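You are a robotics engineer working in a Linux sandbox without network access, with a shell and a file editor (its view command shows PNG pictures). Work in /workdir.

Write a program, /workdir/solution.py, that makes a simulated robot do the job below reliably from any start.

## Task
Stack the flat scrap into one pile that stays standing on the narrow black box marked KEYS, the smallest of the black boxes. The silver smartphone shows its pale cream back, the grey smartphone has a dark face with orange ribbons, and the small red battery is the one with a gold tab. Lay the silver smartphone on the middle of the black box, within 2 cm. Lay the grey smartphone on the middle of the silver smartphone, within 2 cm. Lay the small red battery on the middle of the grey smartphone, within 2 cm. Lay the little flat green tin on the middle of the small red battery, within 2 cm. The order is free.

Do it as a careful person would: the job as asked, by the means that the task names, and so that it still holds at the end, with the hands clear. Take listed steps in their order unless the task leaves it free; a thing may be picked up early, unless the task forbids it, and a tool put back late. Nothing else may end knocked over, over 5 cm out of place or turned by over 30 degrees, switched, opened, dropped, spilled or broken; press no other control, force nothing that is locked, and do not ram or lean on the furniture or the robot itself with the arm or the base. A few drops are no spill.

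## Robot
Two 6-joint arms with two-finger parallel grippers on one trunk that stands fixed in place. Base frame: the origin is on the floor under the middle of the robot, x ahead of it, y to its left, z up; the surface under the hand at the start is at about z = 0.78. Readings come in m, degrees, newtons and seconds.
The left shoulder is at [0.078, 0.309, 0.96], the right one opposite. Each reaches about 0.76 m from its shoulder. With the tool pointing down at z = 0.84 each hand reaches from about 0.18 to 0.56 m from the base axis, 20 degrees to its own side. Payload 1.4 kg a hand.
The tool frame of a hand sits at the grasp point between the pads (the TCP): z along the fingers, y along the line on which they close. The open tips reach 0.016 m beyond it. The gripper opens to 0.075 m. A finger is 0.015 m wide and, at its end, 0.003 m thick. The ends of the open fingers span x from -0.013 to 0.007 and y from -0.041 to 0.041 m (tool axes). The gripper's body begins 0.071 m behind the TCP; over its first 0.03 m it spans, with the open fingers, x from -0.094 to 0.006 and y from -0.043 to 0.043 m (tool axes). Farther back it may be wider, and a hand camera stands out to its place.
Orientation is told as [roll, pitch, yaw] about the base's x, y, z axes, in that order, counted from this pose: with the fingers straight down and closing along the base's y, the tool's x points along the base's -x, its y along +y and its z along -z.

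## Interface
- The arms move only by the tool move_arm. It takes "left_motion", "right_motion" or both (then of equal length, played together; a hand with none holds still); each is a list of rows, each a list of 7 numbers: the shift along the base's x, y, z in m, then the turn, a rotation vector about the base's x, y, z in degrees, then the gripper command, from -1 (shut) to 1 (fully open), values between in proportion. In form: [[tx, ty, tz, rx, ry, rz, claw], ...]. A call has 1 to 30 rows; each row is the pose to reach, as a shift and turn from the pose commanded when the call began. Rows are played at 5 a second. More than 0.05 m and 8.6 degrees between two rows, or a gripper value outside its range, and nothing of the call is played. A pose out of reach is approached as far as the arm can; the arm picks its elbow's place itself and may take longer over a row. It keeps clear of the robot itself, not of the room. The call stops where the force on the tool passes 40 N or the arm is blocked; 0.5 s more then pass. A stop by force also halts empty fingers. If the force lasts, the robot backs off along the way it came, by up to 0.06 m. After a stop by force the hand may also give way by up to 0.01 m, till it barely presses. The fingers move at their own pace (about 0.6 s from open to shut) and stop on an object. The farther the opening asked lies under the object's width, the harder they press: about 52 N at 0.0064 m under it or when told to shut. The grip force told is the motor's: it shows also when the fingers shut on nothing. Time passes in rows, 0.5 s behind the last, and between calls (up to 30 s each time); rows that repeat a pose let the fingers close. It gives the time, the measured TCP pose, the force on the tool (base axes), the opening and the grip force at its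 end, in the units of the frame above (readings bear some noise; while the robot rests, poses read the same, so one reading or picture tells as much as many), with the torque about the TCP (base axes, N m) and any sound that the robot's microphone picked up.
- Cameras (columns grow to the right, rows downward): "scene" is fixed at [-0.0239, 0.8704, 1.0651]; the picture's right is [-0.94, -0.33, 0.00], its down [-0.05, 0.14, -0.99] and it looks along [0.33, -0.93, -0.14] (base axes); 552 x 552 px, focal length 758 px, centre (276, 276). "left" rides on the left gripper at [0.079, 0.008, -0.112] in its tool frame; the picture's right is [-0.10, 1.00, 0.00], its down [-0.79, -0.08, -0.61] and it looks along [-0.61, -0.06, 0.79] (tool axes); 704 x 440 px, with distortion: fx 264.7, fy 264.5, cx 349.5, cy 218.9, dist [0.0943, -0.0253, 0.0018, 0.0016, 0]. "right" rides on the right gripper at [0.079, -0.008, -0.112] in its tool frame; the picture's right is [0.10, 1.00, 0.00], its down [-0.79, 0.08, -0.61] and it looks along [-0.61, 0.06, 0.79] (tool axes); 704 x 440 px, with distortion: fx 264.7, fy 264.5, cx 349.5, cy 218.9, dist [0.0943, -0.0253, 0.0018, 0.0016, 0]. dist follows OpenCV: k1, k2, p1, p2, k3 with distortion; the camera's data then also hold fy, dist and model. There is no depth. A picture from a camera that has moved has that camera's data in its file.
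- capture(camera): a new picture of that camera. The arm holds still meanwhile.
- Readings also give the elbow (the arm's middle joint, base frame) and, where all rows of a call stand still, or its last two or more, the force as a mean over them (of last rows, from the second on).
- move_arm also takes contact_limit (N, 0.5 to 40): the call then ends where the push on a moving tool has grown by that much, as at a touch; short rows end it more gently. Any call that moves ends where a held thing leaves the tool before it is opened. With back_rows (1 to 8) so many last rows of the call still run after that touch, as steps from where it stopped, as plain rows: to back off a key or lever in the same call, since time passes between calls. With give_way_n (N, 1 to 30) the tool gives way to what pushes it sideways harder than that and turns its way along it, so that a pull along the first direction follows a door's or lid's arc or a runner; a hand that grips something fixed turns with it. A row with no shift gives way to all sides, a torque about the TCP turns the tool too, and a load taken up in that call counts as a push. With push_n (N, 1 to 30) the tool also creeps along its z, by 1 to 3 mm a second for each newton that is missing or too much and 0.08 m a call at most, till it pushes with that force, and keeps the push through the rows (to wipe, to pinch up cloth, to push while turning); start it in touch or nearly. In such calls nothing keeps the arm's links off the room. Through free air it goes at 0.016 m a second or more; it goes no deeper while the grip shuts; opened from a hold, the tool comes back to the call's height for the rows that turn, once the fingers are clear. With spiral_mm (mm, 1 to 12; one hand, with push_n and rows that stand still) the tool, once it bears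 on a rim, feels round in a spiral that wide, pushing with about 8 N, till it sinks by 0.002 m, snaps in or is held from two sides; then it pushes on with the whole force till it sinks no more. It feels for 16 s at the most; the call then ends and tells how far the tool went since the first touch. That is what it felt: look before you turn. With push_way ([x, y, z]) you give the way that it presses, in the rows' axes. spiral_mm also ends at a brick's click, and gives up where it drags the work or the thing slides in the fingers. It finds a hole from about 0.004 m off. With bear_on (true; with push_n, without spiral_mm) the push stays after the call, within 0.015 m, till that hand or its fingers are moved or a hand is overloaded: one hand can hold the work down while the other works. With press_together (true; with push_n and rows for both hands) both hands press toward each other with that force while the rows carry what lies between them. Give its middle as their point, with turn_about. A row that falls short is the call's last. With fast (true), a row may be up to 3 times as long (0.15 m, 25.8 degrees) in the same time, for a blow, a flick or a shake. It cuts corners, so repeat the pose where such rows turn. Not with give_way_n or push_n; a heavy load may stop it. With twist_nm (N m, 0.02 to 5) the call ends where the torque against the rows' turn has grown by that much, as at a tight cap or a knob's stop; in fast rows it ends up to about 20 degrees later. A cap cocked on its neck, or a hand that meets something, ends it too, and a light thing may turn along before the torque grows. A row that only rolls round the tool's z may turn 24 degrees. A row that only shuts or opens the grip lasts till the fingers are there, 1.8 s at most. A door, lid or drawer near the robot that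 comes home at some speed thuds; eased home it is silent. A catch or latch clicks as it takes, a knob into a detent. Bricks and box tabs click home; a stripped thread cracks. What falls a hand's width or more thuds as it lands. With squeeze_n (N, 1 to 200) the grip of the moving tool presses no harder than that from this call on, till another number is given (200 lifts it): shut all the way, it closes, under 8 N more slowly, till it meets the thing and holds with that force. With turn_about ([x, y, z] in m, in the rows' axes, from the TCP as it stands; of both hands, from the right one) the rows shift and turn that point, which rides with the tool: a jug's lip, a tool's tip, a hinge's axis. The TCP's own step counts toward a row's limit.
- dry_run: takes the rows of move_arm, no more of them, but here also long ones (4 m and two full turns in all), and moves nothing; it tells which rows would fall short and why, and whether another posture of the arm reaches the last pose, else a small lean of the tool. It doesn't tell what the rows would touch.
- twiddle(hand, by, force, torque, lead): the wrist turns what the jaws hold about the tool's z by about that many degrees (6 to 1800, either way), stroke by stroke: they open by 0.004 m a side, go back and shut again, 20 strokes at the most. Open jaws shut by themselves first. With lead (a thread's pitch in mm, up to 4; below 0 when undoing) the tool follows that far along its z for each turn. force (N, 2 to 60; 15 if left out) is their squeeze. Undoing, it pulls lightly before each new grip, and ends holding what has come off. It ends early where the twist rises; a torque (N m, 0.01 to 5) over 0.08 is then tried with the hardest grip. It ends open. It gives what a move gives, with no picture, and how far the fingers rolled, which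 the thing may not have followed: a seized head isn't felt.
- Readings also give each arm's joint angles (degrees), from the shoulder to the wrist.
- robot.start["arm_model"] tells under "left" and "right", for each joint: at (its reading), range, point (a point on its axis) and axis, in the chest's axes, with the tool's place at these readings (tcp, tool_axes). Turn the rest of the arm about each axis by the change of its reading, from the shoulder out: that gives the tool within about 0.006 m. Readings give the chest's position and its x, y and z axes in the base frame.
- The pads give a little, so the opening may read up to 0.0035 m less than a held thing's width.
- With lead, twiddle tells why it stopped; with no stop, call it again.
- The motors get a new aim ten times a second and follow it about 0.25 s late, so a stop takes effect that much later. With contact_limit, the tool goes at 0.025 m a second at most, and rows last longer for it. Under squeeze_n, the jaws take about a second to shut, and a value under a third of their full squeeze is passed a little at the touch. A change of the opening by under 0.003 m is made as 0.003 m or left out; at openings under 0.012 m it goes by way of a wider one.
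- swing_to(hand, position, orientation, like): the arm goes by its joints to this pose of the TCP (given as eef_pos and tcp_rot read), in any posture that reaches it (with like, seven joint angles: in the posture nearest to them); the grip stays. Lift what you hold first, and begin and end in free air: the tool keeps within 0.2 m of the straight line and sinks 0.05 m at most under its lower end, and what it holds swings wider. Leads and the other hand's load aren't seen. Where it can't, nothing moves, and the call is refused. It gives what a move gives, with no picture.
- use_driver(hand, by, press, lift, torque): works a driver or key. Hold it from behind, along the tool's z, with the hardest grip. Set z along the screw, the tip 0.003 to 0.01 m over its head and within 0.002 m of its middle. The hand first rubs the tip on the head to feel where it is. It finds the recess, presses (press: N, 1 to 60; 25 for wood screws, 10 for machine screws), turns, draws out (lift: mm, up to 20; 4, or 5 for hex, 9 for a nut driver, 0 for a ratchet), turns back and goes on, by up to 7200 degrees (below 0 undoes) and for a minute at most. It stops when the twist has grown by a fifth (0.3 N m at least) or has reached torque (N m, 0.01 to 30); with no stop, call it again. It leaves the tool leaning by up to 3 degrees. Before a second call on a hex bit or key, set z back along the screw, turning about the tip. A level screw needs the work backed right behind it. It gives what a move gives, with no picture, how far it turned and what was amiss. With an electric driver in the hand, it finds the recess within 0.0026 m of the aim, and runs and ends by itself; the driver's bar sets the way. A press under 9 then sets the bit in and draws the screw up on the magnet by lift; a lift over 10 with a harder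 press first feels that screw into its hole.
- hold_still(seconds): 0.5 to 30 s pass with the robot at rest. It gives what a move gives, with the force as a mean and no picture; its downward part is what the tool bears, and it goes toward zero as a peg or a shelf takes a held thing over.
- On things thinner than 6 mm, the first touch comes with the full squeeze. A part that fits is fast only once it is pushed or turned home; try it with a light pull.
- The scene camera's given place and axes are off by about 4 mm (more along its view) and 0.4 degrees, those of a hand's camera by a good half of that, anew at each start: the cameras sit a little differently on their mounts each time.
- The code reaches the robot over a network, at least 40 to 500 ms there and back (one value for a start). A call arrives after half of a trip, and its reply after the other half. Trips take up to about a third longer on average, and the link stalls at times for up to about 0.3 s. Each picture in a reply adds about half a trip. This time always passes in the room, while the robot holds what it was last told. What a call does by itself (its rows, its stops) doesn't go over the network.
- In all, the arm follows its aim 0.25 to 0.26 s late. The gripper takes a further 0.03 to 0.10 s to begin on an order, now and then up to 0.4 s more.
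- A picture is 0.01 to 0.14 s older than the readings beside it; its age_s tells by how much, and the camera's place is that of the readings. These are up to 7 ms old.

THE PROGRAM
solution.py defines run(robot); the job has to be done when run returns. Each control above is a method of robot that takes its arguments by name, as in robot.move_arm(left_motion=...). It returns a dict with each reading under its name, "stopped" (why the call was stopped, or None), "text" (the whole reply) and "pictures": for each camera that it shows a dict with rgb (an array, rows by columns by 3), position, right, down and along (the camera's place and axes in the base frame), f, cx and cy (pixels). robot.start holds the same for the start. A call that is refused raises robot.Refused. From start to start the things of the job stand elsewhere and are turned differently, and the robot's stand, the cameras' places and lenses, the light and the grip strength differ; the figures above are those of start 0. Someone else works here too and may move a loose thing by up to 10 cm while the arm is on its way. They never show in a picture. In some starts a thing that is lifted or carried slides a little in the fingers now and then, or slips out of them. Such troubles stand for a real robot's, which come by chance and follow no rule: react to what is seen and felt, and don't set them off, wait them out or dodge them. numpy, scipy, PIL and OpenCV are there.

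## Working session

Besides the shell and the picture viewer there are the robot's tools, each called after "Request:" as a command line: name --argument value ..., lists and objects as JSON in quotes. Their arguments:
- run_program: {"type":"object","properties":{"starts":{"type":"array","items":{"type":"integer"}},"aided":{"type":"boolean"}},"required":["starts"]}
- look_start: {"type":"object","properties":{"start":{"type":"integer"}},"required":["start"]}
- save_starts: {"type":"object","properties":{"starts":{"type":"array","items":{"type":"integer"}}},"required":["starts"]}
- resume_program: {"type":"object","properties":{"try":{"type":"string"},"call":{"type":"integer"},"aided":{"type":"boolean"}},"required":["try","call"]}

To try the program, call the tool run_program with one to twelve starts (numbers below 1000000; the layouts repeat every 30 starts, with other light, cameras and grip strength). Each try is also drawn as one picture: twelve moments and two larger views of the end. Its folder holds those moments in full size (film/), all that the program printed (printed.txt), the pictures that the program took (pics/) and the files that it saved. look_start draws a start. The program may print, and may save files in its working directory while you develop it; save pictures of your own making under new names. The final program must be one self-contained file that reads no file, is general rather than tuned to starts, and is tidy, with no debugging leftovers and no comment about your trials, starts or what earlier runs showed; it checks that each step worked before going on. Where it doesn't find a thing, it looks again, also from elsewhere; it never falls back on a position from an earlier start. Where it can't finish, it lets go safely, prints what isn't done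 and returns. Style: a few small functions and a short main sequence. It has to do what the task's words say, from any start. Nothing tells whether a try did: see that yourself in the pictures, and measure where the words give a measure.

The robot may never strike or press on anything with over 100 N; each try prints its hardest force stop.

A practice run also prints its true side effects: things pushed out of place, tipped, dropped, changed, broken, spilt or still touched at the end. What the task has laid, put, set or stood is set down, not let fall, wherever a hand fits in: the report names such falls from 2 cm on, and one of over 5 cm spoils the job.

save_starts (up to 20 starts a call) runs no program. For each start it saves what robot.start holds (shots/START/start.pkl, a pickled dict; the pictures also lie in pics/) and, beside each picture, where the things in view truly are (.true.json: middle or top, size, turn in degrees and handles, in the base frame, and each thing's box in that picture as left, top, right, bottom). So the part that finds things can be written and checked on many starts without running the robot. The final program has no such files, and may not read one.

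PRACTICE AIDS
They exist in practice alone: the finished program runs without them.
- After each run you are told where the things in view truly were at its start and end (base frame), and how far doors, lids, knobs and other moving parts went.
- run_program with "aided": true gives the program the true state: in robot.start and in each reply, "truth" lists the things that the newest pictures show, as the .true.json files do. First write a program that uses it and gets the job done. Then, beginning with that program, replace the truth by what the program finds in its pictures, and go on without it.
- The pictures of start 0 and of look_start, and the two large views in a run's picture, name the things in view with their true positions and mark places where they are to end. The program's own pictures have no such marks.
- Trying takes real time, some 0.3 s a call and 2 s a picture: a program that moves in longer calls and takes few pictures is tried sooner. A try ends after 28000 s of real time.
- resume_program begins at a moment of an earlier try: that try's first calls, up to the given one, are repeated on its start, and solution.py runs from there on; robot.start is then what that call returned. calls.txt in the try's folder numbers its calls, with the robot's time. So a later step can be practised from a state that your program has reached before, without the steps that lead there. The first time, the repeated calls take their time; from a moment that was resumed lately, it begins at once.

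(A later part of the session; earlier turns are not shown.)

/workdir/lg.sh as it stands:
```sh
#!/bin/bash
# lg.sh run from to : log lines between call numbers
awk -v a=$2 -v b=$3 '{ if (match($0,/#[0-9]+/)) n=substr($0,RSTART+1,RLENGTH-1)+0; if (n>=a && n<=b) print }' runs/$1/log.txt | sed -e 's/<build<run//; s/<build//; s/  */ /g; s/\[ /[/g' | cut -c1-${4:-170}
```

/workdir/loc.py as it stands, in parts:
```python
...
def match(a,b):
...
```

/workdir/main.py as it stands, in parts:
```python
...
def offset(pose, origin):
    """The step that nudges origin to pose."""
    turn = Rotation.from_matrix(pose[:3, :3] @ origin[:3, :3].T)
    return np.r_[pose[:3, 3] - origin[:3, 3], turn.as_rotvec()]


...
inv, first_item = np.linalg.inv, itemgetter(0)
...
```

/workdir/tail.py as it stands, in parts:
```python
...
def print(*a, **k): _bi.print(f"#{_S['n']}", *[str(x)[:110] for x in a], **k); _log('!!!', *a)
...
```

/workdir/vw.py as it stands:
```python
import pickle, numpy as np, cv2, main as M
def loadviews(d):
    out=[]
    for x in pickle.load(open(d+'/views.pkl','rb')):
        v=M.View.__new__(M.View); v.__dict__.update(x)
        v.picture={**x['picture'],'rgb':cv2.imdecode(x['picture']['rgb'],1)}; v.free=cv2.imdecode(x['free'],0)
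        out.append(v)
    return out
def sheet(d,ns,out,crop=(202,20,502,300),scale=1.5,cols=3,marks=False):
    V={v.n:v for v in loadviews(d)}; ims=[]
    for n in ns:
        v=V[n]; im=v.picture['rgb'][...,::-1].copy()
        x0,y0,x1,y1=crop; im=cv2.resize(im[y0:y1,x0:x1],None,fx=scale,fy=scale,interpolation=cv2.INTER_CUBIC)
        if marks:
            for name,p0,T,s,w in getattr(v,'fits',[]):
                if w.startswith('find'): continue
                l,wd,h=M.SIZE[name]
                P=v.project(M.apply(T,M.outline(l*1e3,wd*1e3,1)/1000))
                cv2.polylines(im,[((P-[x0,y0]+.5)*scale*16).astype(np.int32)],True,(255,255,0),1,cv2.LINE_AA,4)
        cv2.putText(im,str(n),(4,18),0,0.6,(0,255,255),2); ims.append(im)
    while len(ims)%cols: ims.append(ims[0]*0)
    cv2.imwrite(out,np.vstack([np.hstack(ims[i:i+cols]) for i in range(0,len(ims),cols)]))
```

```bash
cd /workdir && ./lg.sh 010_start43 178 212 175; echo; ./lg.sh 010_start56 182 213 175
```

```text
 #178 t287.3 l lift<pick n2 ask[1.2 -0.4 4. ] got[0.3 -0.1 1. ] rot[0.2 0.4 0.1] z5.2 F[-1.6, 0.5, -1.9] o0.0423 g57.1
 #179 t288.6 l lift<pick n2 ask[0.9 -0.3 4. ] got[2.5 -1. 4.6] rot[-0.2 -0.5 0.1] z9.7 F[1.5, -1.3, -2.1] o0.0423 g57.3
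 #180 t290.8 l move<travel<carry n6 ask[0. 0. 62.3] got[-0.5 0.1 59.7] rot[0.1 0.2 -0. ] z69.4 F[1.1, -1.9, -1.3] o0.0423 g56.4
 #181 t293.1 l move<travel<carry n7 ask[10.8 -32.4 2.6] got[15.7 -31.5 17.3] rot[-3.6 -0.6 0.6] z86.4 F[-5.4, 3.5, -0.8] o0.0423 g56.5
LOOK #182 specks 859 change[-0.3 3.1 -1.5 0.6 0.2 0.2] err[-1.4 10.5 -2.9 -0.2 3.7 2.7] tipz 85.0
 FIT locate<watch_hold<aim battery s=0.84 own[0.9 -0.3 0. 0. -0. 0.3] at[444.4 46.7 868.9 -128.2 -2.1 2.2]
 FIT locate<confirm<aim grey phone s=0.76 own[1. 1.5 0. 0. 0. -1.7] at[391.5 11. 817.5 169.1 0. 0. ]
 #183 t295.9 l move<travel<carry n4 ask[-66.2 -31.8 -13.2] got[-68.5 -32.7 -22.3] rot[0.3 1.7 -0.8] z63.1 F[2.0, -1.5, -0.2] o0.0423 g57.2
 #184 t297.3 l move<settle<place n2 ask[2.3 0.9 -4.1] got[1.7 1.6 -5.7] rot[0.3 -0.3 -0.1] z57.2 F[-0.8, 1.7, -1.1] o0.0423 g57.3
 #185 t298.6 l move<settle<place n2 ask[0.6 -0.7 1.6] got[-0.1 -0.1 0.7] rot[0.2 -0.1 -0.1] z57.9 F[-0.5, 0.7, -2.4] o0.0423 g57.2
LOOK #186 specks 837 change[2.3 -0.8 -0.9 0.6 -0.1 -0. ] err[0.9 9.8 -3.8 0.3 3.6 2.7] tipz 57.1
 FIT locate<watch_hold<place battery s=0.76 own[-0.1 -0.7 0. 0. -0. -0.8] at[379.3 16. 840.7 -131.7 0.7 -0.3]
 #187 t300.9 l move<settle<place n2 ask[-1.1 -0.3 -5.2] got[0.6 -2. -2.3] rot[-0.2 -0.3 -0. ] z54.7 F[4.4, -4.3, 0.2] o0.0423 g57.3
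 #188 t302.2 l move<settle<place n2 ask[-1.7 1.7 -2.9] got[-2.5 1.6 -3.5] rot[0.1 0. 0.1] z51.2 F[3.3, -2.6, -0.8] o0.0423 g56.4
LOOK #189 specks 744 change[-0.7 -0.5 0.5 0.1 0.1 -0.2] err[0.2 9.3 -3.4 0.4 3.7 2.5] tipz 51.7
 FIT locate<watch_hold<place battery s=0.79 own[-0.2 0.1 -0. 0. 0. -0.3] at[376.8 15.1 835.3 -131.3 0.1 -0.2]
 #190 t304.5 l lower<place n2 ask[1.3 0.6 -5.1] got[1.3 -0.9 -2.3] rot[-0.1 -0.2 -0.1] z49.4 F[2.1, -1.1, -0.6] o0.0423 g56.9
 #191 t305.8 l lower<place n2 ask[-0. 1.5 -4.2] got[0.6 0.2 -2.8] rot[-0.2 -0.4 -0.1] z46.5 F[3.2, -3.0, 0.8] o0.0423 g57.5
 #192 t307.1 l lower<place n2 ask[-0.6 1.3 -3.1] got[-0.9 1.5 -2.4] rot[-0.3 -0. 0.1] z44.2 F[1.8, -2.5, 0.7] o0.0423 g57.2
 #193 t308.4 l lower<place n2 ask[0.3 -0.2 -2.1] got[-0.7 0.9 0.8] rot[0. 0.2 0.1] z45.0 F[-4.5, 3.6, 0.5] o0.0423 g56.8
 #194 t309.8 l lower<place n2 ask[0. 0. -2.5] got[0.8 -0.4 -0.3] rot[-0.1 -0.2 0. ] z44.7 F[-1.5, 1.8, 0.9] o0.0423 g56.6
 #195 t311.1 l lower<place n2 ask[0. 0. -2.3] got[0.4 -0.5 -1.9] rot[-0.2 -0.2 0.1] z42.7 F[1.6, -2.7, 0.8] o0.0423 g56.8
 #196 t312.5 l lower<place n2 ask[0. 0. -2.] got[0. -0.4 -0.8] rot[-0.1 -0.1 0. ] z41.9 F[-0.8, 0.8, 2.0] o0.0423 g57.0
 #197 t313.8 l lower<place n2 ask[0. 0. -2.] got[0.7 -0.2 -1.9] rot[0. 0. 0.] z40.0 F[-0.8, 0.0, 1.0] o0.0423 g56.8
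 #198 t315.1 l lower<place n2 ask[0. 0. -2.] got[0. 0.2 -1.9] rot[0. 0. 0.] z38.1 F[-0.9, 0.1, 0.4] o0.0423 g57.1
 #199 t316.5 l lower<place n2 ask[0. 0. -2.] got[0. 0.1 -0.4] rot[0. 0. 0.] z37.7 F[-0.1, -1.7, 2.0] o0.0423 g57.5
 #200 t317.8 l lower<place n2 ask[0. 0. -2.] got[-0.1 -0.2 -0.2] rot[-0.1 -0.1 0. ] z37.5 F[1.0, -2.1, 4.2] o0.0423 g57.2
 #201 t319.1 l lower<place n2 ask[0. 0. 4.] got[0. 0.3 0.2] rot[0.1 0.1 -0. ] z37.7 F[-0.1, -1.1, 2.7] o0.0423 g57.2
 #202 t321.5 l set_opening<let_go<place n6 ask[0. 0. 0.] got[-0.4 1.3 -1.5] rot[0.2 0.1 -0. ] z36.3 F[-1.7, 0.6, 1.8] o0.0663 g0.0
 #203 t322.8 l lift<let_go<place n2 ask[0. 0. 4.] got[-0.2 0.4 0.7] rot[0.1 0.1 -0. ] z37.0 F[-3.1, 3.5, 1.0] o0.0663 g0.1
 #204 t324.1 l lift<let_go<place n2 ask[0.2 -0.4 4. ] got[-0.5 0.2 2.7] rot[0.3 0.3 -0. ] z39.7 F[-4.0, 3.0, -0.7] o0.0663 g0.0
 #205 t325.4 l lift<let_go<place n2 ask[0.7 -0.6 4. ] got[0.3 -0.8 -0.1] rot[0.1 0.1 0.1] z39.6 F[7.1, -7.2, -0.1] o0.0663 g0.1
 #206 t326.8 l lift<let_go<place n2 ask[0.4 0.2 4. ] got[-0.7 1.8 1.7] rot[0.4 0.5 0.2] z41.3 F[-2.4, 0.9, -2.0] o0.0663 g0.0
 #207 t328.1 l lift<let_go<place n2 ask[1.1 -1.6 4. ] got[2.5 -2.5 4.5] rot[-0. -0.2 0.1] z45.7 F[2.6, -2.5, -1.1] o0.0663 g0.1
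 #208 t329.9 l move<travel<let_go n4 ask[0. 0. 30.] got[-1. 0.8 26.6] rot[0.2 0.2 -0. ] z72.4 F[-0.3, 0.1, -2.3] o0.0663 g0.1
LOOK #209 specks 824 change[-0.1 -0.5 -0.3 -0.1 -0.1 -0. ] err[0.1 8.8 -3.7 0.3 3.6 2.5] tipz 72.1
 FIT locate<confirm<place battery s=0.40 own[-1.4 1.1 0. 0. 0. 2.4] at[379.9 15.9 822.5 -128.4 0. 0. ]
 guess battery s=0.78 at[386.1 23.9 822.5 -128.7 0. 0. ]
 guess battery s=0.66 at[386.4 23.4 822.5 51.6 0. 0. ]
 guess battery s=0.41 at[392.5 32.1 822.5 -128.8 0. 0. ]
!!! Setback: the battery has not stayed where it was laid.
 #210 t333.4 l move<travel<park n3 ask[0. 0. 27.9] got[0. -0.4 28. ] rot[-0. 0. -0.1] z100.1 F[0.3, 0.2, -2.0] o0.0663 g0.0
 #211 t337.5 l move<travel<park n16 ask[-99.9 404.2 84. ] got[-97.7 404.1 94.2] rot[2.6 -0.3 -0.3] z194.2 F[-3.8, -1.8, -2.0] o0.0663 g0.1
 #212 t341.2 r move<travel<survey n14 ask[3. 368.5 -4.9] got[6. 366. -1.7] rot[0.3 -0.2 0.3] z177.2 F[-2.3, -3.4, -2.3] o0.0723 g0.0

 #182 t225.5 l move<travel<carry n6 ask[0. 0. 62.] got[0.7 0.2 60.9] rot[0. 0.1 0. ] z70.9 F[-0.2, 0.0, -2.1] o0.0425 g56.5
 #183 t230.4 l move<travel<carry n22 ask[-164.1 -208.7 1.1] got[-161.4 -207.4 12.5] rot[1.6 -3.7 0.3] z83.7 F[-2.8, 5.4, -1.3] o0.0425 g56.0
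LOOK #184 specks 811 change[-3.8 -7.7 -2.2 -1. -0.2 0. ] err[0.6 -8.4 -4.2 -0.5 -2.8 -2.7] tipz 81.5
 FIT locate<watch_hold<aim battery s=0.83 own[0.7 2.3 -0. 0. -0. 0.4] at[315.2 -47.4 864.9 125.7 1.7 -3.5]
 FIT locate<confirm<aim grey phone s=0.80 own[1.5 -0.2 0. 0. 0. -0. ] at[316.8 -61.7 817.5 -115. 0. 0. ]
 #185 t231.9 l move<travel<carry n2 ask[-5.2 -26.1 -9.2] got[-4.3 -26.2 -8.6] rot[0. -0.4 -0.2] z72.6 F[-0.4, 2.3, -0.8] o0.0425 g56.0
 #186 t233.1 l move<settle<place n3 ask[-0.9 0.1 -14.2] got[0.6 -2.5 -10.3] rot[-0. -0.2 -0.3] z62.3 F[0.6, -0.3, 2.3] o0.0425 g55.9
 #187 t234.1 l move<settle<place n2 ask[-1.5 2.6 -3.9] got[-2.8 3. -7.4] rot[0.2 0.3 0.1] z54.9 F[1.2, -1.2, 0.9] o0.0425 g55.9
 #188 t235.0 l move<settle<place n2 ask[1.3 -0.4 3.5] got[0.6 0.6 0.3] rot[0.3 0.4 0.1] z55.2 F[4.0, -5.1, -0.1] o0.0425 g56.0
 #189 t236.0 l move<settle<place n2 ask[0.7 -1. 3.2] got[0.2 -1.5 1.3] rot[0.2 0.2 0.1] z56.5 F[2.1, -0.3, -0.1] o0.0425 g56.1
LOOK #190 specks 563 change[0. -0. -1.6 -0.1 0. -0.1] err[0.4 -8.4 -5.8 -0.6 -2.8 -2.8] tipz 54.9
 FIT locate<watch_hold<place battery s=0.82 own[0.3 0.1 0. -0. -0. -0.4] at[308.3 -73.8 839. 124.5 -0.2 0.1]
 #191 t237.3 l move<settle<place n2 ask[0.7 0.4 -3.5] got[1. -0.5 -0.7] rot[-0.2 0.1 -0.4] z54.1 F[1.3, -3.6, 1.5] o0.0425 g55.8
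 #192 t238.3 l move<settle<place n2 ask[-0.3 0.9 -2.8] got[-0.7 0.7 -3.5] rot[-0.1 0.1 -0. ] z50.6 F[2.5, -2.6, 0.1] o0.0425 g55.9
LOOK #193 specks 528 change[-0.4 -0. 0.2 -0. -0. -0.1] err[-0. -8.5 -5.6 -0.7 -2.8 -2.9] tipz 50.8
 FIT locate<watch_hold<place battery s=0.81 own[-0.1 -0. -0. -0. -0. 0.1] at[308.3 -73.8 835. 125. 0. 0.1]
 #194 t239.8 l lower<place n2 ask[0.7 0.3 -5. ] got[0.8 -1.1 -1.7] rot[-0.4 -0.3 0. ] z49.1 F[0.3, 1.0, 0.2] o0.0425 g55.5
 #195 t240.8 l lower<place n2 ask[-0.1 1.4 -4.3] got[0.4 1. -2.8] rot[-0.4 -0.2 0. ] z46.3 F[-0.2, 0.0, 2.1] o0.0425 g56.2
 #196 t241.7 l lower<place n2 ask[-0.5 0.4 -3.2] got[-1.4 1.2 -4.9] rot[0.3 0. 0. ] z41.4 F[-1.0, 1.8, 0.0] o0.0425 g56.0
 #197 t242.7 l lower<place n2 ask[0. 0. -2.] got[0.4 -0.4 -0.2] rot[-0.2 -0.1 -0.1] z41.2 F[-0.8, 0.9, 0.1] o0.0425 g55.8
 #198 t243.7 l lower<place n2 ask[0. 0. -2.] got[0.3 -0.9 -0.6] rot[-0.2 -0.1 0. ] z40.6 F[0.0, 0.1, 2.0] o0.0425 g55.8
 #199 t244.6 l lower<place n2 ask[0. 0. -2.] got[0. -0.1 -2.5] rot[0.1 0.1 -0. ] z38.1 F[0.8, -1.3, 1.5] o0.0425 g55.8
 #200 t245.6 l lower<place n2 ask[0. 0. -2.] got[0.2 0.1 -0.2] rot[0. 0. 0.] z37.9 F[1.8, -2.4, 4.3] o0.0425 g56.0
 #201 t246.6 l lower<place n2 ask[0. 0. -2.] got[0. -0.1 -0.1] rot[-0.1 -0.1 0. ] z37.8 F[2.3, -3.5, 5.3] o0.0425 g56.0
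 #202 t247.5 l lower<place n2 ask[0. 0. 4.] got[0.2 0.2 0.1] rot[0. 0. 0.] z37.9 F[0.8, -1.9, 3.1] o0.0425 g55.7
 #203 t249.5 l set_opening<let_go<place n6 ask[0. 0. 0.] got[0. 0. 0.] rot[0. 0. 0.] z37.9 F[1.1, -1.9, 1.6] o0.0663 g0.1
 #204 t250.4 l lift<let_go<place n2 ask[0. 0. 4.] got[-0.2 0.2 0.1] rot[0.1 0.1 -0. ] z38.0 F[-0.2, -0.3, -0.1] o0.0663 g0.1
 #205 t251.6 l lift<let_go<place n2 ask[0.2 -0.2 4. ] got[-1.3 2. 1.4] rot[0.6 0.5 -0. ] z39.4 F[-2.6, 3.4, 0.0] o0.0663 g0.0
 #206 t252.5 l lift<let_go<place n2 ask[1.5 -2.2 4. ] got[0.4 -0.6 1.1] rot[0.5 0.3 0. ] z40.5 F[-1.5, 2.3, -0.5] o0.0663 g0.1
 #207 t253.5 l lift<let_go<place n2 ask[1.1 -1.6 4. ] got[0.7 -1.3 2.7] rot[0.2 0.2 0.1] z43.2 F[-1.2, 1.1, -1.2] o0.0663 g0.0
 #208 t254.5 l lift<let_go<place n2 ask[0.4 -0.3 4. ] got[0.7 -0.9 2. ] rot[0.2 0.1 -0. ] z45.2 F[0.3, 1.2, -2.1] o0.0663 g0.2
 #209 t255.4 l lift<let_go<place n2 ask[-0.3 0.6 4. ] got[1. -0.9 5.9] rot[-0.5 -0.2 0.1] z51.1 F[2.6, -4.0, -0.5] o0.0663 g0.0
 #210 t256.8 l move<travel<let_go n4 ask[0. 0. 30.] got[-0.3 2. 27.4] rot[0.2 0.2 -0. ] z78.5 F[-1.2, 0.0, -2.0] o0.0663 g0.0
LOOK #211 specks 626 change[-0.7 -0.8 -0. 0. -0.1 -0. ] err[-0.7 -9.3 -5.7 -0.6 -2.9 -2.9] tipz 78.5
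 FIT locate<confirm<place battery s=0.39 own[-0. 0.1 0. 0. 0. 0. ] at[309. -73.6 822.5 125. 0. 0. ]
 guess battery s=0.77 at[303.2 -65.4 822.5 124.8 0. 0. ]
 guess battery s=0.68 at[302.9 -65.5 822.5 -55. 0. 0. ]
 guess battery s=0.44 at[297.4 -57.4 822.5 -55.7 0. 0. ]
 guess battery s=0.41 at[297.8 -57.5 822.5 123.5 0. 0. ]
!!! Setback: the battery has not stayed where it was laid.
 #212 t259.5 l move<travel<park n3 ask[0. 0. 21.5] got[0.6 -0.6 21.3] rot[-0.1 -0.1 0. ] z99.8 F[2.3, -2.3, -0.6] o0.0663 g0.0
 #213 t264.9 l move<travel<park n24 ask[-35.9 491.8 83.3] got[-36.6 489.4 89.7] rot[-1.8 -5.1 -0. ] z189.9 F[-3.1, -2.9, -1.8] o0.0663 g0.1
```

```bash
cd /workdir && export OMP_NUM_THREADS=1 OPENBLAS_NUM_THREADS=1 && ./lg.sh 010_start56 162 181 150 | grep -v "lift<straddle" ; python -c "
import vw
V=vw.loadviews('runs/010_start56'); n=[v.n for v in V if hasattr(v,'fits') and v.fits[0][0]=='battery' and v.fits[0][4].startswith('pick')][0]
vw.sheet('runs/010_start56',[n,184,193,211],'viz/a.png',crop=(252,70,452,250),scale=3,cols=2,marks=False)"; grep -h "watch_hold" runs/010_*/log.txt | awk '{print}' | sed -e 's/  */ /g; s/\[ /[/g; s/FIT locate<watch_hold<//; s/ at\[.*//' | grep "^ aim" 
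```

```text
 #162 t205.0 l lower<straddle<pick n2 ask[0. 0. -2.] got[0. 0. -0.1] rot[0. 0. 0.] z0.0 F[0.2, -0.2, 3.2] o0.0663 g0.0
 #163 t205.9 l lower<straddle<pick n2 ask[0. 0. -2.] got[0. 0. 0.] rot[0. 0. 0.] z0.0 F[0.8, 0.3, 3.9] o0.0663 g0.2
 #164 t206.9 l lower<straddle<pick n2 ask[0. 0. -2.] got[0. 0. -0.1] rot[0. 0. 0.] z-0.1 F[0.2, -0.2, 4.4] o0.0663 g0.0
 #165 t207.8 l lower<straddle<pick n2 ask[0. 0. 6.] got[-0.1 -0.2 0.2] rot[0. 0. 0.] z0.1 F[-1.3, 0.6, 3.2] o0.0663 g0.1
CORRECT left [0. 0. -0.1] -> [0. -1.2 -3. ]
 #177 t220.4 l set_opening<pick n6 ask[0. 0. 0.] got[0.4 0.1 0.2] rot[-0. -0.1 -0. ] z1.1 F[3.4, -0.1, 0.2] o0.0425 g56.6
LOOK #178 specks 676 change[-0.2 -0.3 -0.3 0. 0.1 -0. ] err[5.2 -1.1 -2. 0.4 -2.6 -2.8] tipz 0.9
 FIT pick battery s=0.87 own[-1.9 0.9 0. 0. 0. -0.3] at[486.8 170.7 785. -91.3 0. 0. ]
CORRECT left [0. 1.6 0. ] -> [0. 0.4 -3. ]
 #179 t221.8 l lift<pick n2 ask[0. 0. 4.] got[-0.4 0.1 1. ] rot[0. 0.1 0. ] z1.9 F[2.1, 0.1, -1.2] o0.0425 g56.4
 #180 t222.8 l lift<pick n2 ask[0.4 -0.1 4. ] got[-1.2 0.2 2.8] rot[0.1 0.3 0. ] z4.7 F[-0.9, 0.0, -2.4] o0.0425 g55.9
 #181 t223.7 l lift<pick n2 ask[1.6 -0.3 4. ] got[3.2 -0.5 5.3] rot[-0. -0.1 -0. ] z10.0 F[1.0, -0.7, -0.9] o0.0425 g55.6
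 aim silver phone s=0.75 own[1.2 0.1 0. -0. -0. 0.2]
 aim grey phone s=0.80 own[-0.4 1.4 -0. -0. -0. -0.7]
 aim battery s=0.84 own[-0.5 0. 0. 0. 0. -0.4]
 aim tin s=0.86 own[-0.1 1.4 0. -0. 0. 0.6]
 aim silver phone s=0.71 own[-1.1 1.6 0. -0. 0. -0.6]
 aim grey phone s=0.77 own[-9.1 -0.4 0. 0. -0. -0. ]
 aim battery s=0.86 own[0.2 0.4 0. -0. 0. 0.1]
 aim tin s=0.87 own[-0.5 1.4 0. 0. -0. -0.4]
 aim silver phone s=0.73 own[2.6 1.6 0. -0. 0. -0.6]
 aim grey phone s=0.79 own[1.5 -0.5 0. 0. 0. -0. ]
 aim battery s=0.84 own[0.9 -0.3 0. 0. -0. 0.3]
 aim tin s=0.81 own[-0.1 0.4 0. -0. 0. -1.4]
 aim silver phone s=0.83 own[-0.8 1.6 0. 0. -0. -0.2]
 aim grey phone s=0.80 own[1.1 -0.4 0. -0. 0. -0.3]
 aim battery s=0.83 own[0.6 -0.3 -0. 0. 0. 0.6]
 aim tin s=0.87 own[0.2 0. 0. 0. 0. -0.1]
 aim silver phone s=0.89 own[-0.5 0.3 0. -0. -0. 0.3]
 aim grey phone s=0.79 own[0.1 -0.1 0. -0. -0. 0.2]
 aim battery s=0.86 own[-0.4 0.8 0. 0. 0. 0.5]
 aim tin s=0.87 own[0.6 -0.9 0. 0. -0. 0.4]
 aim silver phone s=0.72 own[0.7 0.4 0. -0. -0. 0. ]
 aim silver phone s=0.67 own[0.1 0.2 0. -0. -0. 0. ]
 aim silver phone s=0.65 own[0.3 0. -0.5 2.2 -1.8 0.5]
 aim grey phone s=0.56 own[-0.1 -0. 0. -0. -0. -0.2]
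 aim grey phone s=0.61 own[2.5 0.2 1.7 0.7 -0.2 0.4]
 aim battery s=0.83 own[0.7 2.3 -0. 0. -0. 0.4]
 aim tin s=0.85 own[0.6 -0.6 0. 0. -0. -0.7]
```

View /workdir/viz/a.png

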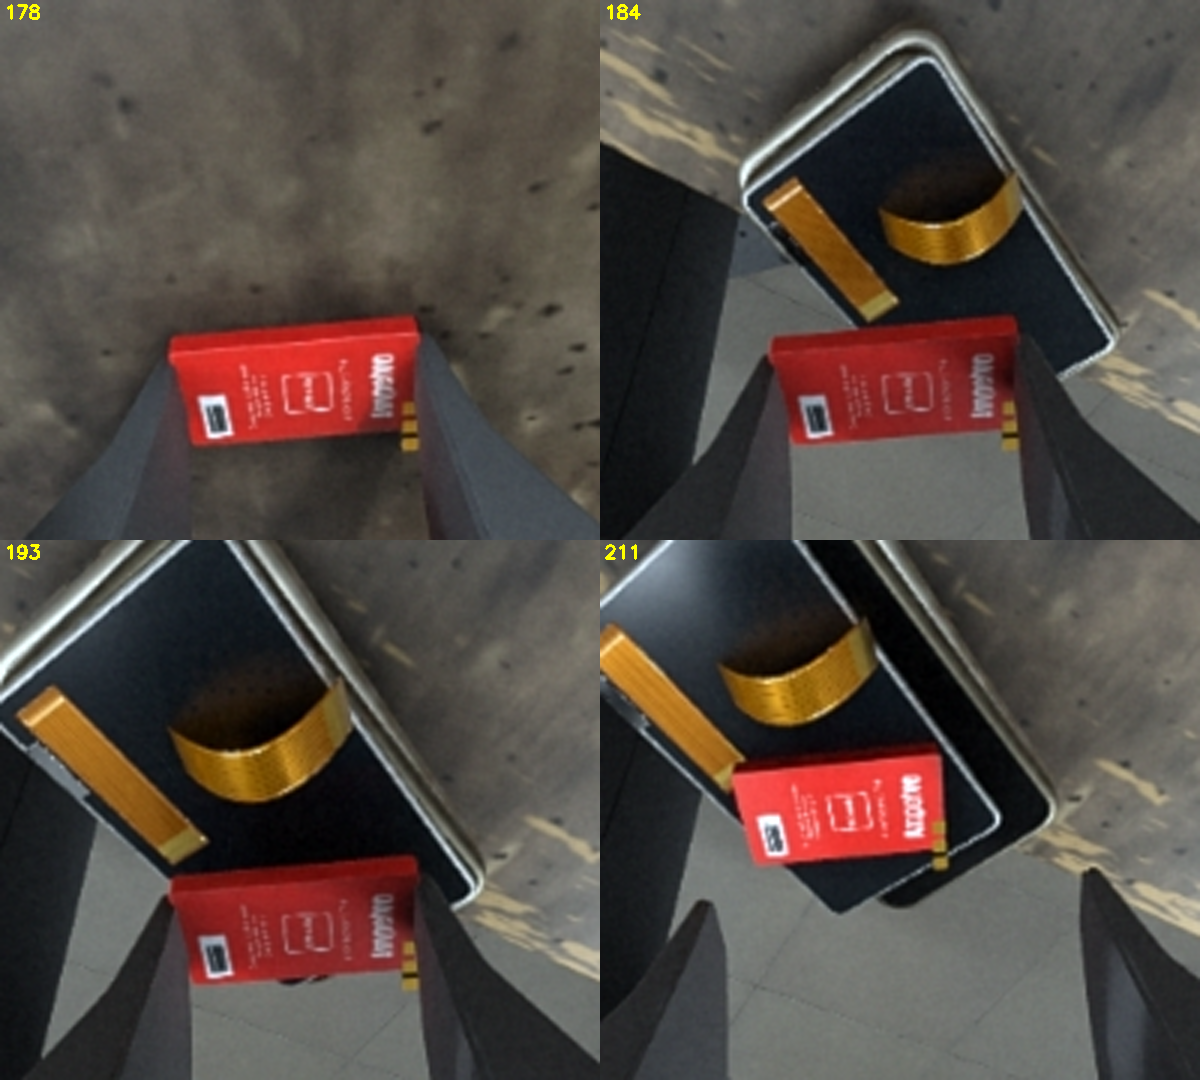

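```bash
cd /workdir && export OMP_NUM_THREADS=1 OPENBLAS_NUM_THREADS=1 && python - <<'E'
import vw,main as M,numpy as np
np.set_printoptions(precision=1,suppress=True)
V=[v for v in vw.loadviews('runs/010_start56') if v.arm=='left']
for v in V[:26]: print(v.n,M.offset(M.inv(V[0].mount)@v.mount,np.eye(4))*np.array([1e3]*3+[57.3]*3),end=' | ')
V=vw.loadviews('runs/010_start42'); ns=[v.n for v in V if hasattr(v,'fits') and v.fits[0][0]=='grey phone' and v.fits[0][4][:4] in('pick','loca') and ('watch' in v.fits[0][4] or v.fits[0][4][:4]=='pick')]
print(ns)
vw.sheet('runs/010_start42',ns[:3],'viz/a.png',crop=(232,20,472,300),scale=1.8,cols=3,marks=True)
E
grep -B12 -A3 "own\[-9.1" runs/010_start42/log.txt | sed -e 's/  */ /g' | cut -c1-170
```

```text
9 [-0.  0.  0.  0.  0. -0.] | 11 [ 0.4 -0.2 -0.1  0.   0.  -0. ] | 13 [ 0.  -0.1 -0.1 -0.   0.  -0. ] | 16 [ 1.2  0.9 -0.1  0.   0.1 -0. ] | 19 [ 1.4  0.9  0.3  0.   0.1 -0. ] | 23 [ 1.3  0.9  0.4 -0.   0.1  0. ] | 44 [ 1.2  1.2 -3.   0.   0.1 -0. ] | 51 [ 1.8 -0.4 -3.   0.1  0.2 -0. ] | 53 [ 1.9 -0.5 -3.  -0.   0.1 -0. ] | 58 [ 1.7 -0.1 -3.1  0.1  0.2 -0. ] | 63 [ 2.1 -0.5 -2.9  0.   0.2 -0. ] | 81 [ 1.5 -0.4 -3.   0.   0.2 -0. ] | 145 [ 0.1 -1.4 -2.9  0.   0.   0. ] | 150 [ 0.4 -1.4 -3.2  0.   0.  -0. ] | 155 [ 0.1 -1.5 -2.9 -0.   0.1  0. ] | 178 [ 0.3 -1.5 -3.1  0.   0.   0. ] | 184 [ 2.2  0.6 -2.9  0.1  0.1  0. ] | 190 [ 2.4  0.9 -2.8  0.1  0.2 -0. ] | 193 [ 2.5  0.8 -3.   0.1  0.2 -0. ] | 211 [ 2.6  0.8 -3.2  0.1  0.2  0. ] | 222 [-0.   0.2 -3.1  0.   0.1 -0. ] | 224 [ 0.1  0.  -2.7  0.   0.1 -0. ] | 226 [ 0.   0.2 -3.  -0.  -0.  -0. ] | 297 [ 0.5  0.3 -3.   0.   0.   0.1] | 299 [ 0.   0.4 -3.1  0.   0.  -0. ] | 301 [-0.3  0.  -3.1  0.   0.   0. ] | [126, 133, 139, 144]
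 #124 t215.7 r lift<straddle<pick n2 ask[1.4 0.7 1.2] got[2.3 1. 0.6] rot[-0.1 -0.1 0. ] z1.3 F[1.9, -0.7, -0.6] o0.0739 g0.1
 #125 t217.9 r set_opening<pick<build n6 ask[0. 0. 0.] got[ 0.3 -0.3 0.1] rot[ 0.1 -0. -0.1] z1.4 F[2.6, 0.3, -0.4] o0.0494 g58.5
LOOK #126 specks 258 change[-0.2 -0.3 -0.8 -0.2 -0. 0.1] err[ -4.5 -13.1 -6.1 -2.9 3.2 -3.4] tipz 0.6
 FIT pick<build<run grey phone s=0.83 own[-0.2 -1.7 0. 0. 0. -0.9] at[ 360.5 -226. 789.5 -94.4 0. 0. ]
CORRECT right [-2. 0.1 -0. ] -> [-0.6 -1.8 -1.6]
 #127 t219.8 r lift<pick<build n2 ask[0. 0. 4.] got[-2. 0. 0.3] rot[-0.1 0.4 0. ] z0.9 F[1.3, 0.4, -1.6] o0.0494 g59.0
 #128 t221.0 r lift<pick<build n2 ask[2. 0. 4.] got[-0.3 0. 3.2] rot[-0.3 0.5 0.1] z4.1 F[1.8, -0.7, -3.4] o0.0494 g59.3
 #129 t222.2 r lift<pick<build n2 ask[2.3 0. 4. ] got[ 1.9 -0.8 3.8] rot[-0.1 0.1 0. ] z7.9 F[0.7, 0.5, -3.2] o0.0494 g58.7
 #130 t223.3 r lift<pick<build n2 ask[0.4 0.8 4. ] got[0.6 0.7 3.8] rot[-0.1 -0.1 0. ] z11.7 F[-0.3, -0.1, -3.8] o0.0494 g58.2
 #131 t225.0 r move<travel<carry n4 ask[ 0. 0. 36.3] got[ 1.5 0.4 36.3] rot[0. 0. 0.1] z48.0 F[0.1, 0.7, -3.2] o0.0492 g58.8
 #132 t229.4 r move<travel<carry n18 ask[131. 25.5 0. ] got[171. 35.7 9. ] rot[ 2.3 -1.9 -0.2] z56.7 F[-16.9, -3.4, -5.4] o0.0492 g58.6
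LOOK #133 specks 817 change[-17.2 -0.7 -14.7 -1.2 4. -0.1] err[-24.7 -12.7 -20.8 -4.2 7.2 -3.5] tipz 42.5
 FIT locate<watch_hold<aim grey phone s=0.77 own[-9.1 -0.4 0. 0. -0. -0. ] at[ 504.3 -197.5 831.5 18.4 1.6 1.7]
 FIT locate<confirm<aim silver phone s=0.93 own[-0.1 0.3 0. 0. 0. 0.3] at[ 442. -157.8 808. -161. 0. 0. ]
 #134 t231.5 r move<travel<carry n2 ask[-5.8 -1.4 5.5] got[ -9.5 -2.4 -16.2] rot[-0.6 3.2 -0.1] z26.7 F[7.9, 1.6, -3.4] o0.0492 g58.1
 #135 t232.9 r move<travel<carry n3 ask[ 3.7 1. 21.7] got[ 3.9 0.7 34.6] rot[-0. -0.3 0.3] z60.8 F[-7.9, -2.2, -4.5] o0.0492 g58.7
```

View /workdir/viz/a.png

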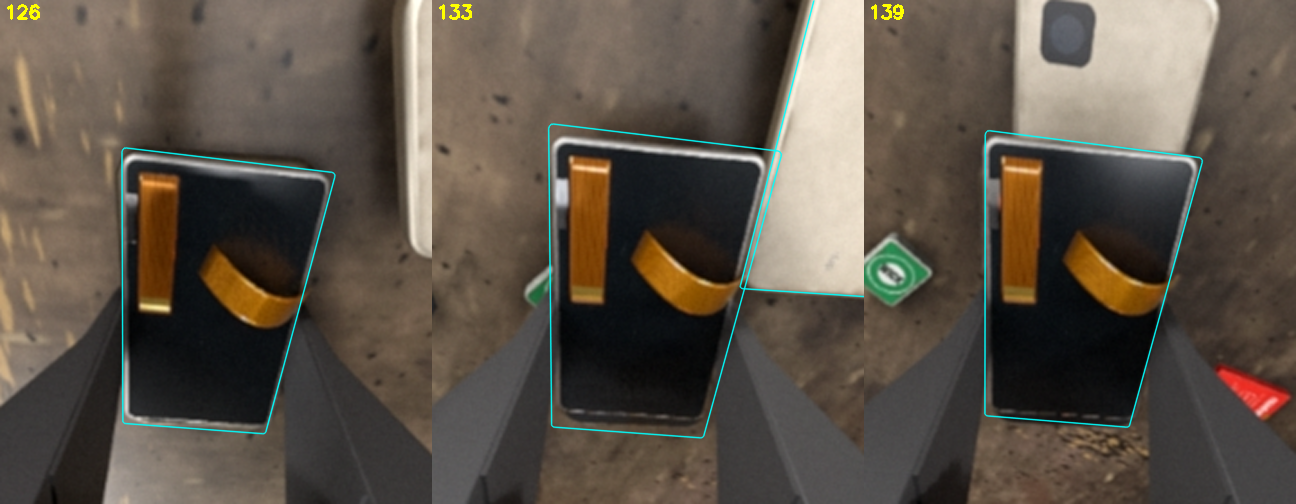

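```bash
cd /workdir && ./lg.sh 010_start42 135 146 175; python - <<'E'
import re,glob,numpy as np
rows=[]
for f in sorted(glob.glob('runs/0[01][089]_*/log.txt')):
    L=open(f).read().split('\n')
    for i,l in enumerate(L):
        m=re.match(r'\s+#(\d+) t\S+ (\w) (\S+) n(\d+) ask\[(.*?)\] got\[(.*?)\] rot\[(.*?)\] z(\S+) F\[(.*?)\]',l)
        if m and 'travel' in m[3]:
            a,g=np.array(m[5].split(),float),np.array(m[6].split(),float)
            ch=re.search(r'change\[(.*?)\]',L[i+1]) if L[i+1].startswith('LOOK') else None
            rows.append((np.linalg.norm(a-g),f[5:-8],m[1],m[3],m[4],a,g-a,m[7],m[8],m[9],ch and ch[1]))
rows.sort(key=lambda r:-r[0])
np.set_printoptions(precision=0,suppress=True)
print(len(rows))
for r in rows[:22]: print(*r[1:])
E
```

```text
 #135 t232.9 r move<travel<carry n3 ask[3.7 1. 21.7] got[3.9 0.7 34.6] rot[-0. -0.3 0.3] z60.8 F[-7.9, -2.2, -4.5] o0.0492 g58.7
 #136 t234.5 r move<travel<carry n4 ask[-57. 41.6 -12.7] got[-89.5 34.6 -13.5] rot[-1.5 8.6 0.3] z48.4 F[10.2, 3.9, 0.0] o0.0492 g58.3
 #137 t236.0 r move<settle<place n4 ask[32.5 7. 1.4] got[30.7 6.1 -0.2] rot[-0.9 0.2 0.1] z47.0 F[5.9, 1.5, -1.0] o0.0492 g58.5
 #138 t237.2 r move<settle<place n2 ask[1.8 0.9 1.6] got[1.2 0.4 1.1] rot[-0.3 -0.1 0. ] z48.1 F[2.9, 2.2, -2.3] o0.0492 g58.4
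LOOK #139 specks 1132 change[18.3 3.6 17.5 0.7 -4.5 0.2] err[-6.4 -9.1 -3.4 -3.3 2.7 -3.4] tipz 65.1
 FIT locate<watch_hold<place grey phone s=0.78 own[4.6 -0.1 0. -0. -0. -0.4] at[464.7 -153.3 853.9 18.9 -4.5 -1.2]
 #140 t239.7 r move<settle<place n4 ask[-22.1 -4.4 -24. ] got[-20.3 -4.1 -19.6] rot[0.3 -0.8 -0.3] z45.9 F[4.9, 2.3, -0.8] o0.049 g56.8
 #141 t240.9 r move<settle<place n2 ask[-1.8 -0.3 -4.4] got[-1.6 0.3 -0.9] rot[0.2 -0.5 -0.3] z45.0 F[-0.5, -0.4, -1.5] o0.049 g56.4
 #142 t242.1 r move<settle<place n2 ask[-0.2 -0.6 -3.5] got[-0.4 -0.1 -0.1] rot[0.3 -0.3 0.1] z44.9 F[-4.1, -1.6, -1.0] o0.049 g56.7
 #143 t243.3 r move<settle<place n2 ask[0.2 -0.5 -3.4] got[-0.7 -0.9 -3.6] rot[0.1 0.1 0. ] z41.4 F[-4.2, -1.7, -1.3] o0.049 g56.3
LOOK #144 specks 985 change[0.4 0.2 2. -0.2 -0.3 0.2] err[-6.1 -8.9 -1.3 -3.6 2.4 -3.3] tipz 43.4
 FIT locate<watch_hold<place grey phone s=0.77 own[-2. 0.3 0. 0. -0. 1.2] at[439.5 -158.4 832.3 20.4 -0.1 -0.1]
 #145 t245.3 r lower<place n2 ask[2.5 0.4 -5.9] got[1.7 0.7 -5.7] rot[-0.1 -0. 0.2] z37.7 F[-5.3, -2.1, -0.6] o0.049 g56.3
 #146 t246.5 r lower<place n2 ask[0.8 -0.3 -3.6] got[0.6 -0.1 -3.4] rot[-0.2 0.2 0.2] z34.3 F[-4.5, -1.7, -0.2] o0.049 g56.7
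556
010_start42 132 move<travel<carry 18 [131.  26.   0.] [40. 10.  9.]  2.3 -1.9 -0.2 56.7 -16.9, -3.4, -5.4 -17.2  -0.7 -14.7  -1.2   4.   -0.1
010_start42 136 move<travel<carry 4 [-57.  42. -13.] [-32.  -7.  -1.] -1.5  8.6  0.3 48.4 10.2, 3.9, 0.0 None
010_start43 16 move<travel<pick 15 [ 286. -253. -106.] [24. -3. 13.]  2.3 -4.3  0.4 88.0 -14.4, 4.0, -3.1 -15.9   6.2 -11.8  -1.9   1.5  -0.2
010_start42 17 move<travel<survey 4 [-17. -20.  44.] [ -6.  -6. -24.] -3.1  3.3 -0.2 76.4 10.7, 10.9, 2.4 None
010_start42 134 move<travel<carry 2 [-6. -1.  6.] [ -4.  -1. -22.] -0.6  3.2 -0.1 26.7 7.9, 1.6, -3.4 None
009_start27 67 move<travel<carry 4 [ 0.  0. 38.] [ -4.  -4. -20.] -1.4  1.5 -0.1 19.6 -0.4, 0.2, -4.4 None
010_start43 181 move<travel<carry 7 [ 11. -32.   3.] [ 5.  1. 15.] -3.6 -0.6  0.6 86.4 -5.4, 3.5, -0.8 -0.3  3.1 -1.5  0.6  0.2  0.2
009_start27 165 move<travel<park 4 [ 0.  0. 42.] [ 1. -2. 14.] -1.4 -0.8 -0.  114.2 2.2, -4.5, 1.0 None
009_start27 139 move<travel<carry 14 [-239. -273.    0.] [ 5.  1. 14.] -1.1 -1.3  0.1 58.0 -3.7, 7.7, -1.5  8.   1.6 -5.6  1.4 -0.1 -0.1
010_start42 169 move<travel<pick 7 [ 64. 127.   1.] [ 3. -0. 14.] -2.  -2.8  1.  88.9 -8.3, -5.2, -1.3  2.3 -4.  -3.6  0.9 -0.7 -0.6
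010_start42 135 move<travel<carry 3 [ 4.  1. 22.] [ 0. -0. 13.] -0.  -0.3  0.3 60.8 -7.9, -2.2, -4.5 None
010_start43 119 move<travel<carry 15 [ 2. 62.  0.] [ 4.  5. 10.] -2.3 -1.5  0.8 58.1 -1.6, -1.4, -0.9 -3.5  5.8 -2.1 -0.2 -0.6  0.3
010_start56 183 move<travel<carry 22 [-164. -209.    1.] [ 3.  1. 11.]  1.6 -3.7  0.3 83.7 -2.8, 5.4, -1.3 -3.8 -7.7 -2.2 -1.  -0.2  0. 
009_start1 48 move<travel<carry 15 [   4. -169.    2.] [ 3. -0. 11.]  5.8  4.3 -0.7 56.0 -6.0, 5.0, -0.7  6.4  0.5 -1.5  0.4 -2.2  0. 
009_start3 47 move<travel<carry 9 [-134. -179.    1.] [ 1.  4. 11.] -0.3 -0.9  0.4 55.5 1.7, 2.7, -0.4  0.1  3.6  2.1  0.2 -0.   0.3
009_start27 266 move<travel<carry 8 [-158.  -87.    2.] [ 5.  3. 10.]  1.6 -0.9  0.4 82.4 2.6, 1.3, 0.1  1.2 -2.1  1.   0.2  0.2 -0.2
010_start43 143 move<travel<park 4 [ 0.  0. 32.] [ 1.  0. 11.]  0.8 -1.   0.1 111.3 -9.1, -7.5, -2.8 None
010_start42 15 move<travel<pick 20 [ 128.  535. -106.] [ 2. -8.  8.] -3.4  2.7 -0.4 83.2 -4.1, -5.9, 0.6 -19.1 -19.4 -27.3  -3.8   4.1  -0.6
010_start42 18 move<travel<survey 4 [ 6.  6. 24.] [ 3.  4. 10.]  1.5 -1.4  0.3 110.2 -2.2, -1.9, -2.3 None
009_start1 305 move<travel<carry 6 [-50. 125.   4.] [ 3.  1. 11.]  0.7 -0.9  0.2 83.2 1.0, 0.8, 0.1 -1.2  0.1  0.7 -0.3 -0.2  0. 
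010_start43 48 move<travel<carry 4 [ 0.  0. 31.] [ -4.   0. -10.]  0.5  0.8 -0.1 33.4 -1.9, 0.5, -2.9 None
009_start27 204 move<travel<carry 9 [ -90. -162.   -1.] [3. 6. 9.]  1.9 -0.6  0.8 56.8 1.2, 2.6, -2.2 -0.1 -0.3  0.2 -0.3 -0.2  0.3
```

```bash
cd /workdir && export OMP_NUM_THREADS=1 OPENBLAS_NUM_THREADS=1 && python - <<'E'
import vw,main as M,numpy as np,glob
np.set_printoptions(precision=1,suppress=True)
for d in sorted(glob.glob('runs/0[01][09]_*')):
    V=vw.loadviews(d)
    for arm in 'left','right':
        W=[v for v in V if v.arm==arm]
        for v in W:
            o=M.offset(M.inv(W[0].mount)@v.mount,np.eye(4))*np.array([1e3]*3+[57.3]*3)
            if np.linalg.norm(o[3:])>0.35 or abs(o[0])>4: print(d,v.n,o,v.picture.get('age_s'))
E
./lg.sh 010_start42 14 18 175 | grep -v guess; grep "FOUND silver" runs/010_start42/log.txt runs/010_start49/log.txt;  ./lg.sh 010_start43 16 22 175; sed -n 16,18p runs/010_start42/calls.txt | cut -c1-400
```

```text
runs/010_start33 131 [ 1.8 -3.6 -3.2  0.4  0.5  0. ] 0.029
runs/010_start42 16 [ 3.2 -0.3  6.2 -0.5  0.6  0.3] 0.117
runs/010_start42 133 [-2.3 -1.7 -9.1  0.  -0.6 -0.1] 0.115
runs/010_start43 17 [ 1.  -2.6 -7.5  0.6  0.1 -0.1] 0.027
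 #14 t24.2 l move<travel<park n7 ask[-14. 179.2 3.3] got[-17.9 181.1 5.1] rot[0.4 0.2 0.2] z185.8 F[-6.0, -1.6, -3.1] o0.075 g0.1
SURVEY 5057 front 0.284
FOUND box [441.7 -157.8 800. -163.5 0. 0. ]
FOUND silver phone [405.5 104.2 788. -90. 0. 0. ]
FOUND grey phone [362.8 -225.7 789.5 -93.5 0. 0. ]
FOUND battery [523.5 -26.7 785. -90.6 0. 0. ]
FOUND tin [529.3 -212.8 786. 155.5 0. 0. ]
PLAN silver phone right [180. -20. 0.] open 0.074 strain 0.49 0 to [441.7 -157.8 808. -163.5 0. 0. ] cpu 0.1
 #15 t48.5 r move<travel<pick n20 ask[127.8 535. -106.3] got[129.8 527.2 -98.2] rot[-3.4 2.7 -0.4] z83.2 F[-4.1, -5.9, 0.6] o0.075 g0.1
LOOK #16 specks 581 change[-19.1 -19.4 -27.3 -3.8 4.1 -0.6] err[-18.1 -33.1 -29.7 -8.4 4.4 -3.7] tipz 56.2
 FIT locate<confirm<pick silver phone s=0.04 own[1.5 2.5 0. 0. 0. 3.6] at[408. 102.8 788. -86.4 0. 0. ]
!!! Setback: the silver phone has moved.
 #17 t52.6 r move<travel<survey n4 ask[-17.2 -19.5 43.8] got[-23.3 -25.7 19.8] rot[-3.1 3.3 -0.2] z76.4 F[10.7, 10.9, 2.4] o0.075 g0.0
 #18 t54.2 r move<travel<survey n4 ask[6.1 6.2 24. ] got[8.9 9.8 34.3] rot[1.5 -1.4 0.3] z110.2 F[-2.2, -1.9, -2.3] o0.075 g0.0
runs/010_start42/log.txt:FOUND silver phone [405.5 104.2 788.  -90.    0.    0. ]
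runs/010_start42/log.txt:FOUND silver phone [373.9 152.4 788.  -89.4   0.    0. ]
runs/010_start42/log.txt:FOUND silver phone [ 442.  -157.8  808.  -161.     0.     0. ]
runs/010_start49/log.txt:FOUND silver phone [381.1 184.1 788.  -89.5   0.    0. ]
runs/010_start49/log.txt:FOUND silver phone [364.6 125.8 788.  -89.1   0.    0. ]
runs/010_start49/log.txt:FOUND silver phone [316.   21.5 808.   21.    0.    0. ]
 #16 t49.5 l move<travel<pick n15 ask[286.4 -252.8 -105.6] got[310.4 -256. -92.4] rot[2.3 -4.3 0.4] z88.0 F[-14.4, 4.0, -3.1] o0.075 g0.0
LOOK #17 specks 573 change[-15.9 6.2 -11.8 -1.9 1.5 -0.2] err[-14.9 13.7 -14.4 -1.7 4.7 2.6] tipz 76.4
 FIT locate<confirm<pick silver phone s=0.92 own[-0.1 0.2 0. 0. 0. -0.2] at[563.5 173.4 788. -88.7 0. 0. ]
 #18 t52.6 l move<settle<pick n5 ask[-7.9 -2.9 -41.4] got[-23.1 2.1 -53.3] rot[1. 5.4 -0.4] z23.0 F[-12.1, 2.4, -1.2] o0.075 g0.1
 #19 t54.1 l move<settle<pick n3 ask[15.2 -5. 11.9] got[6.8 -2.8 2.8] rot[0.7 2.8 -0.2] z25.8 F[-4.4, 1.1, -2.8] o0.075 g0.0
 #20 t55.7 l move<settle<pick n3 ask[8.4 -2.2 9.1] got[10.4 -3. 11.2] rot[-0. -0.5 0.3] z37.1 F[14.0, -2.7, -0.7] o0.075 g0.0
 #21 t57.0 l move<settle<pick n2 ask[-2. 0.8 -2.1] got[-2.2 0.1 -1.7] rot[-0.1 -0.1 0. ] z35.4 F[-3.8, 0.9, -1.0] o0.075 g0.2
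LOOK #22 specks 413 change[6.5 -1.7 10.9 -0.1 -1.7 0. ] err[-8.4 11.9 -3.6 -1.9 3. 2.6] tipz 46.3
 FIT locate<confirm<pick silver phone s=0.93 own[0.1 -0. 0. 0. 0. -0.1] at[563.5 173.3 788. -88.9 0. 0. ]
16 48.7 s capture
17 52.6 s move_arm
18 54.2 s move_arm
```

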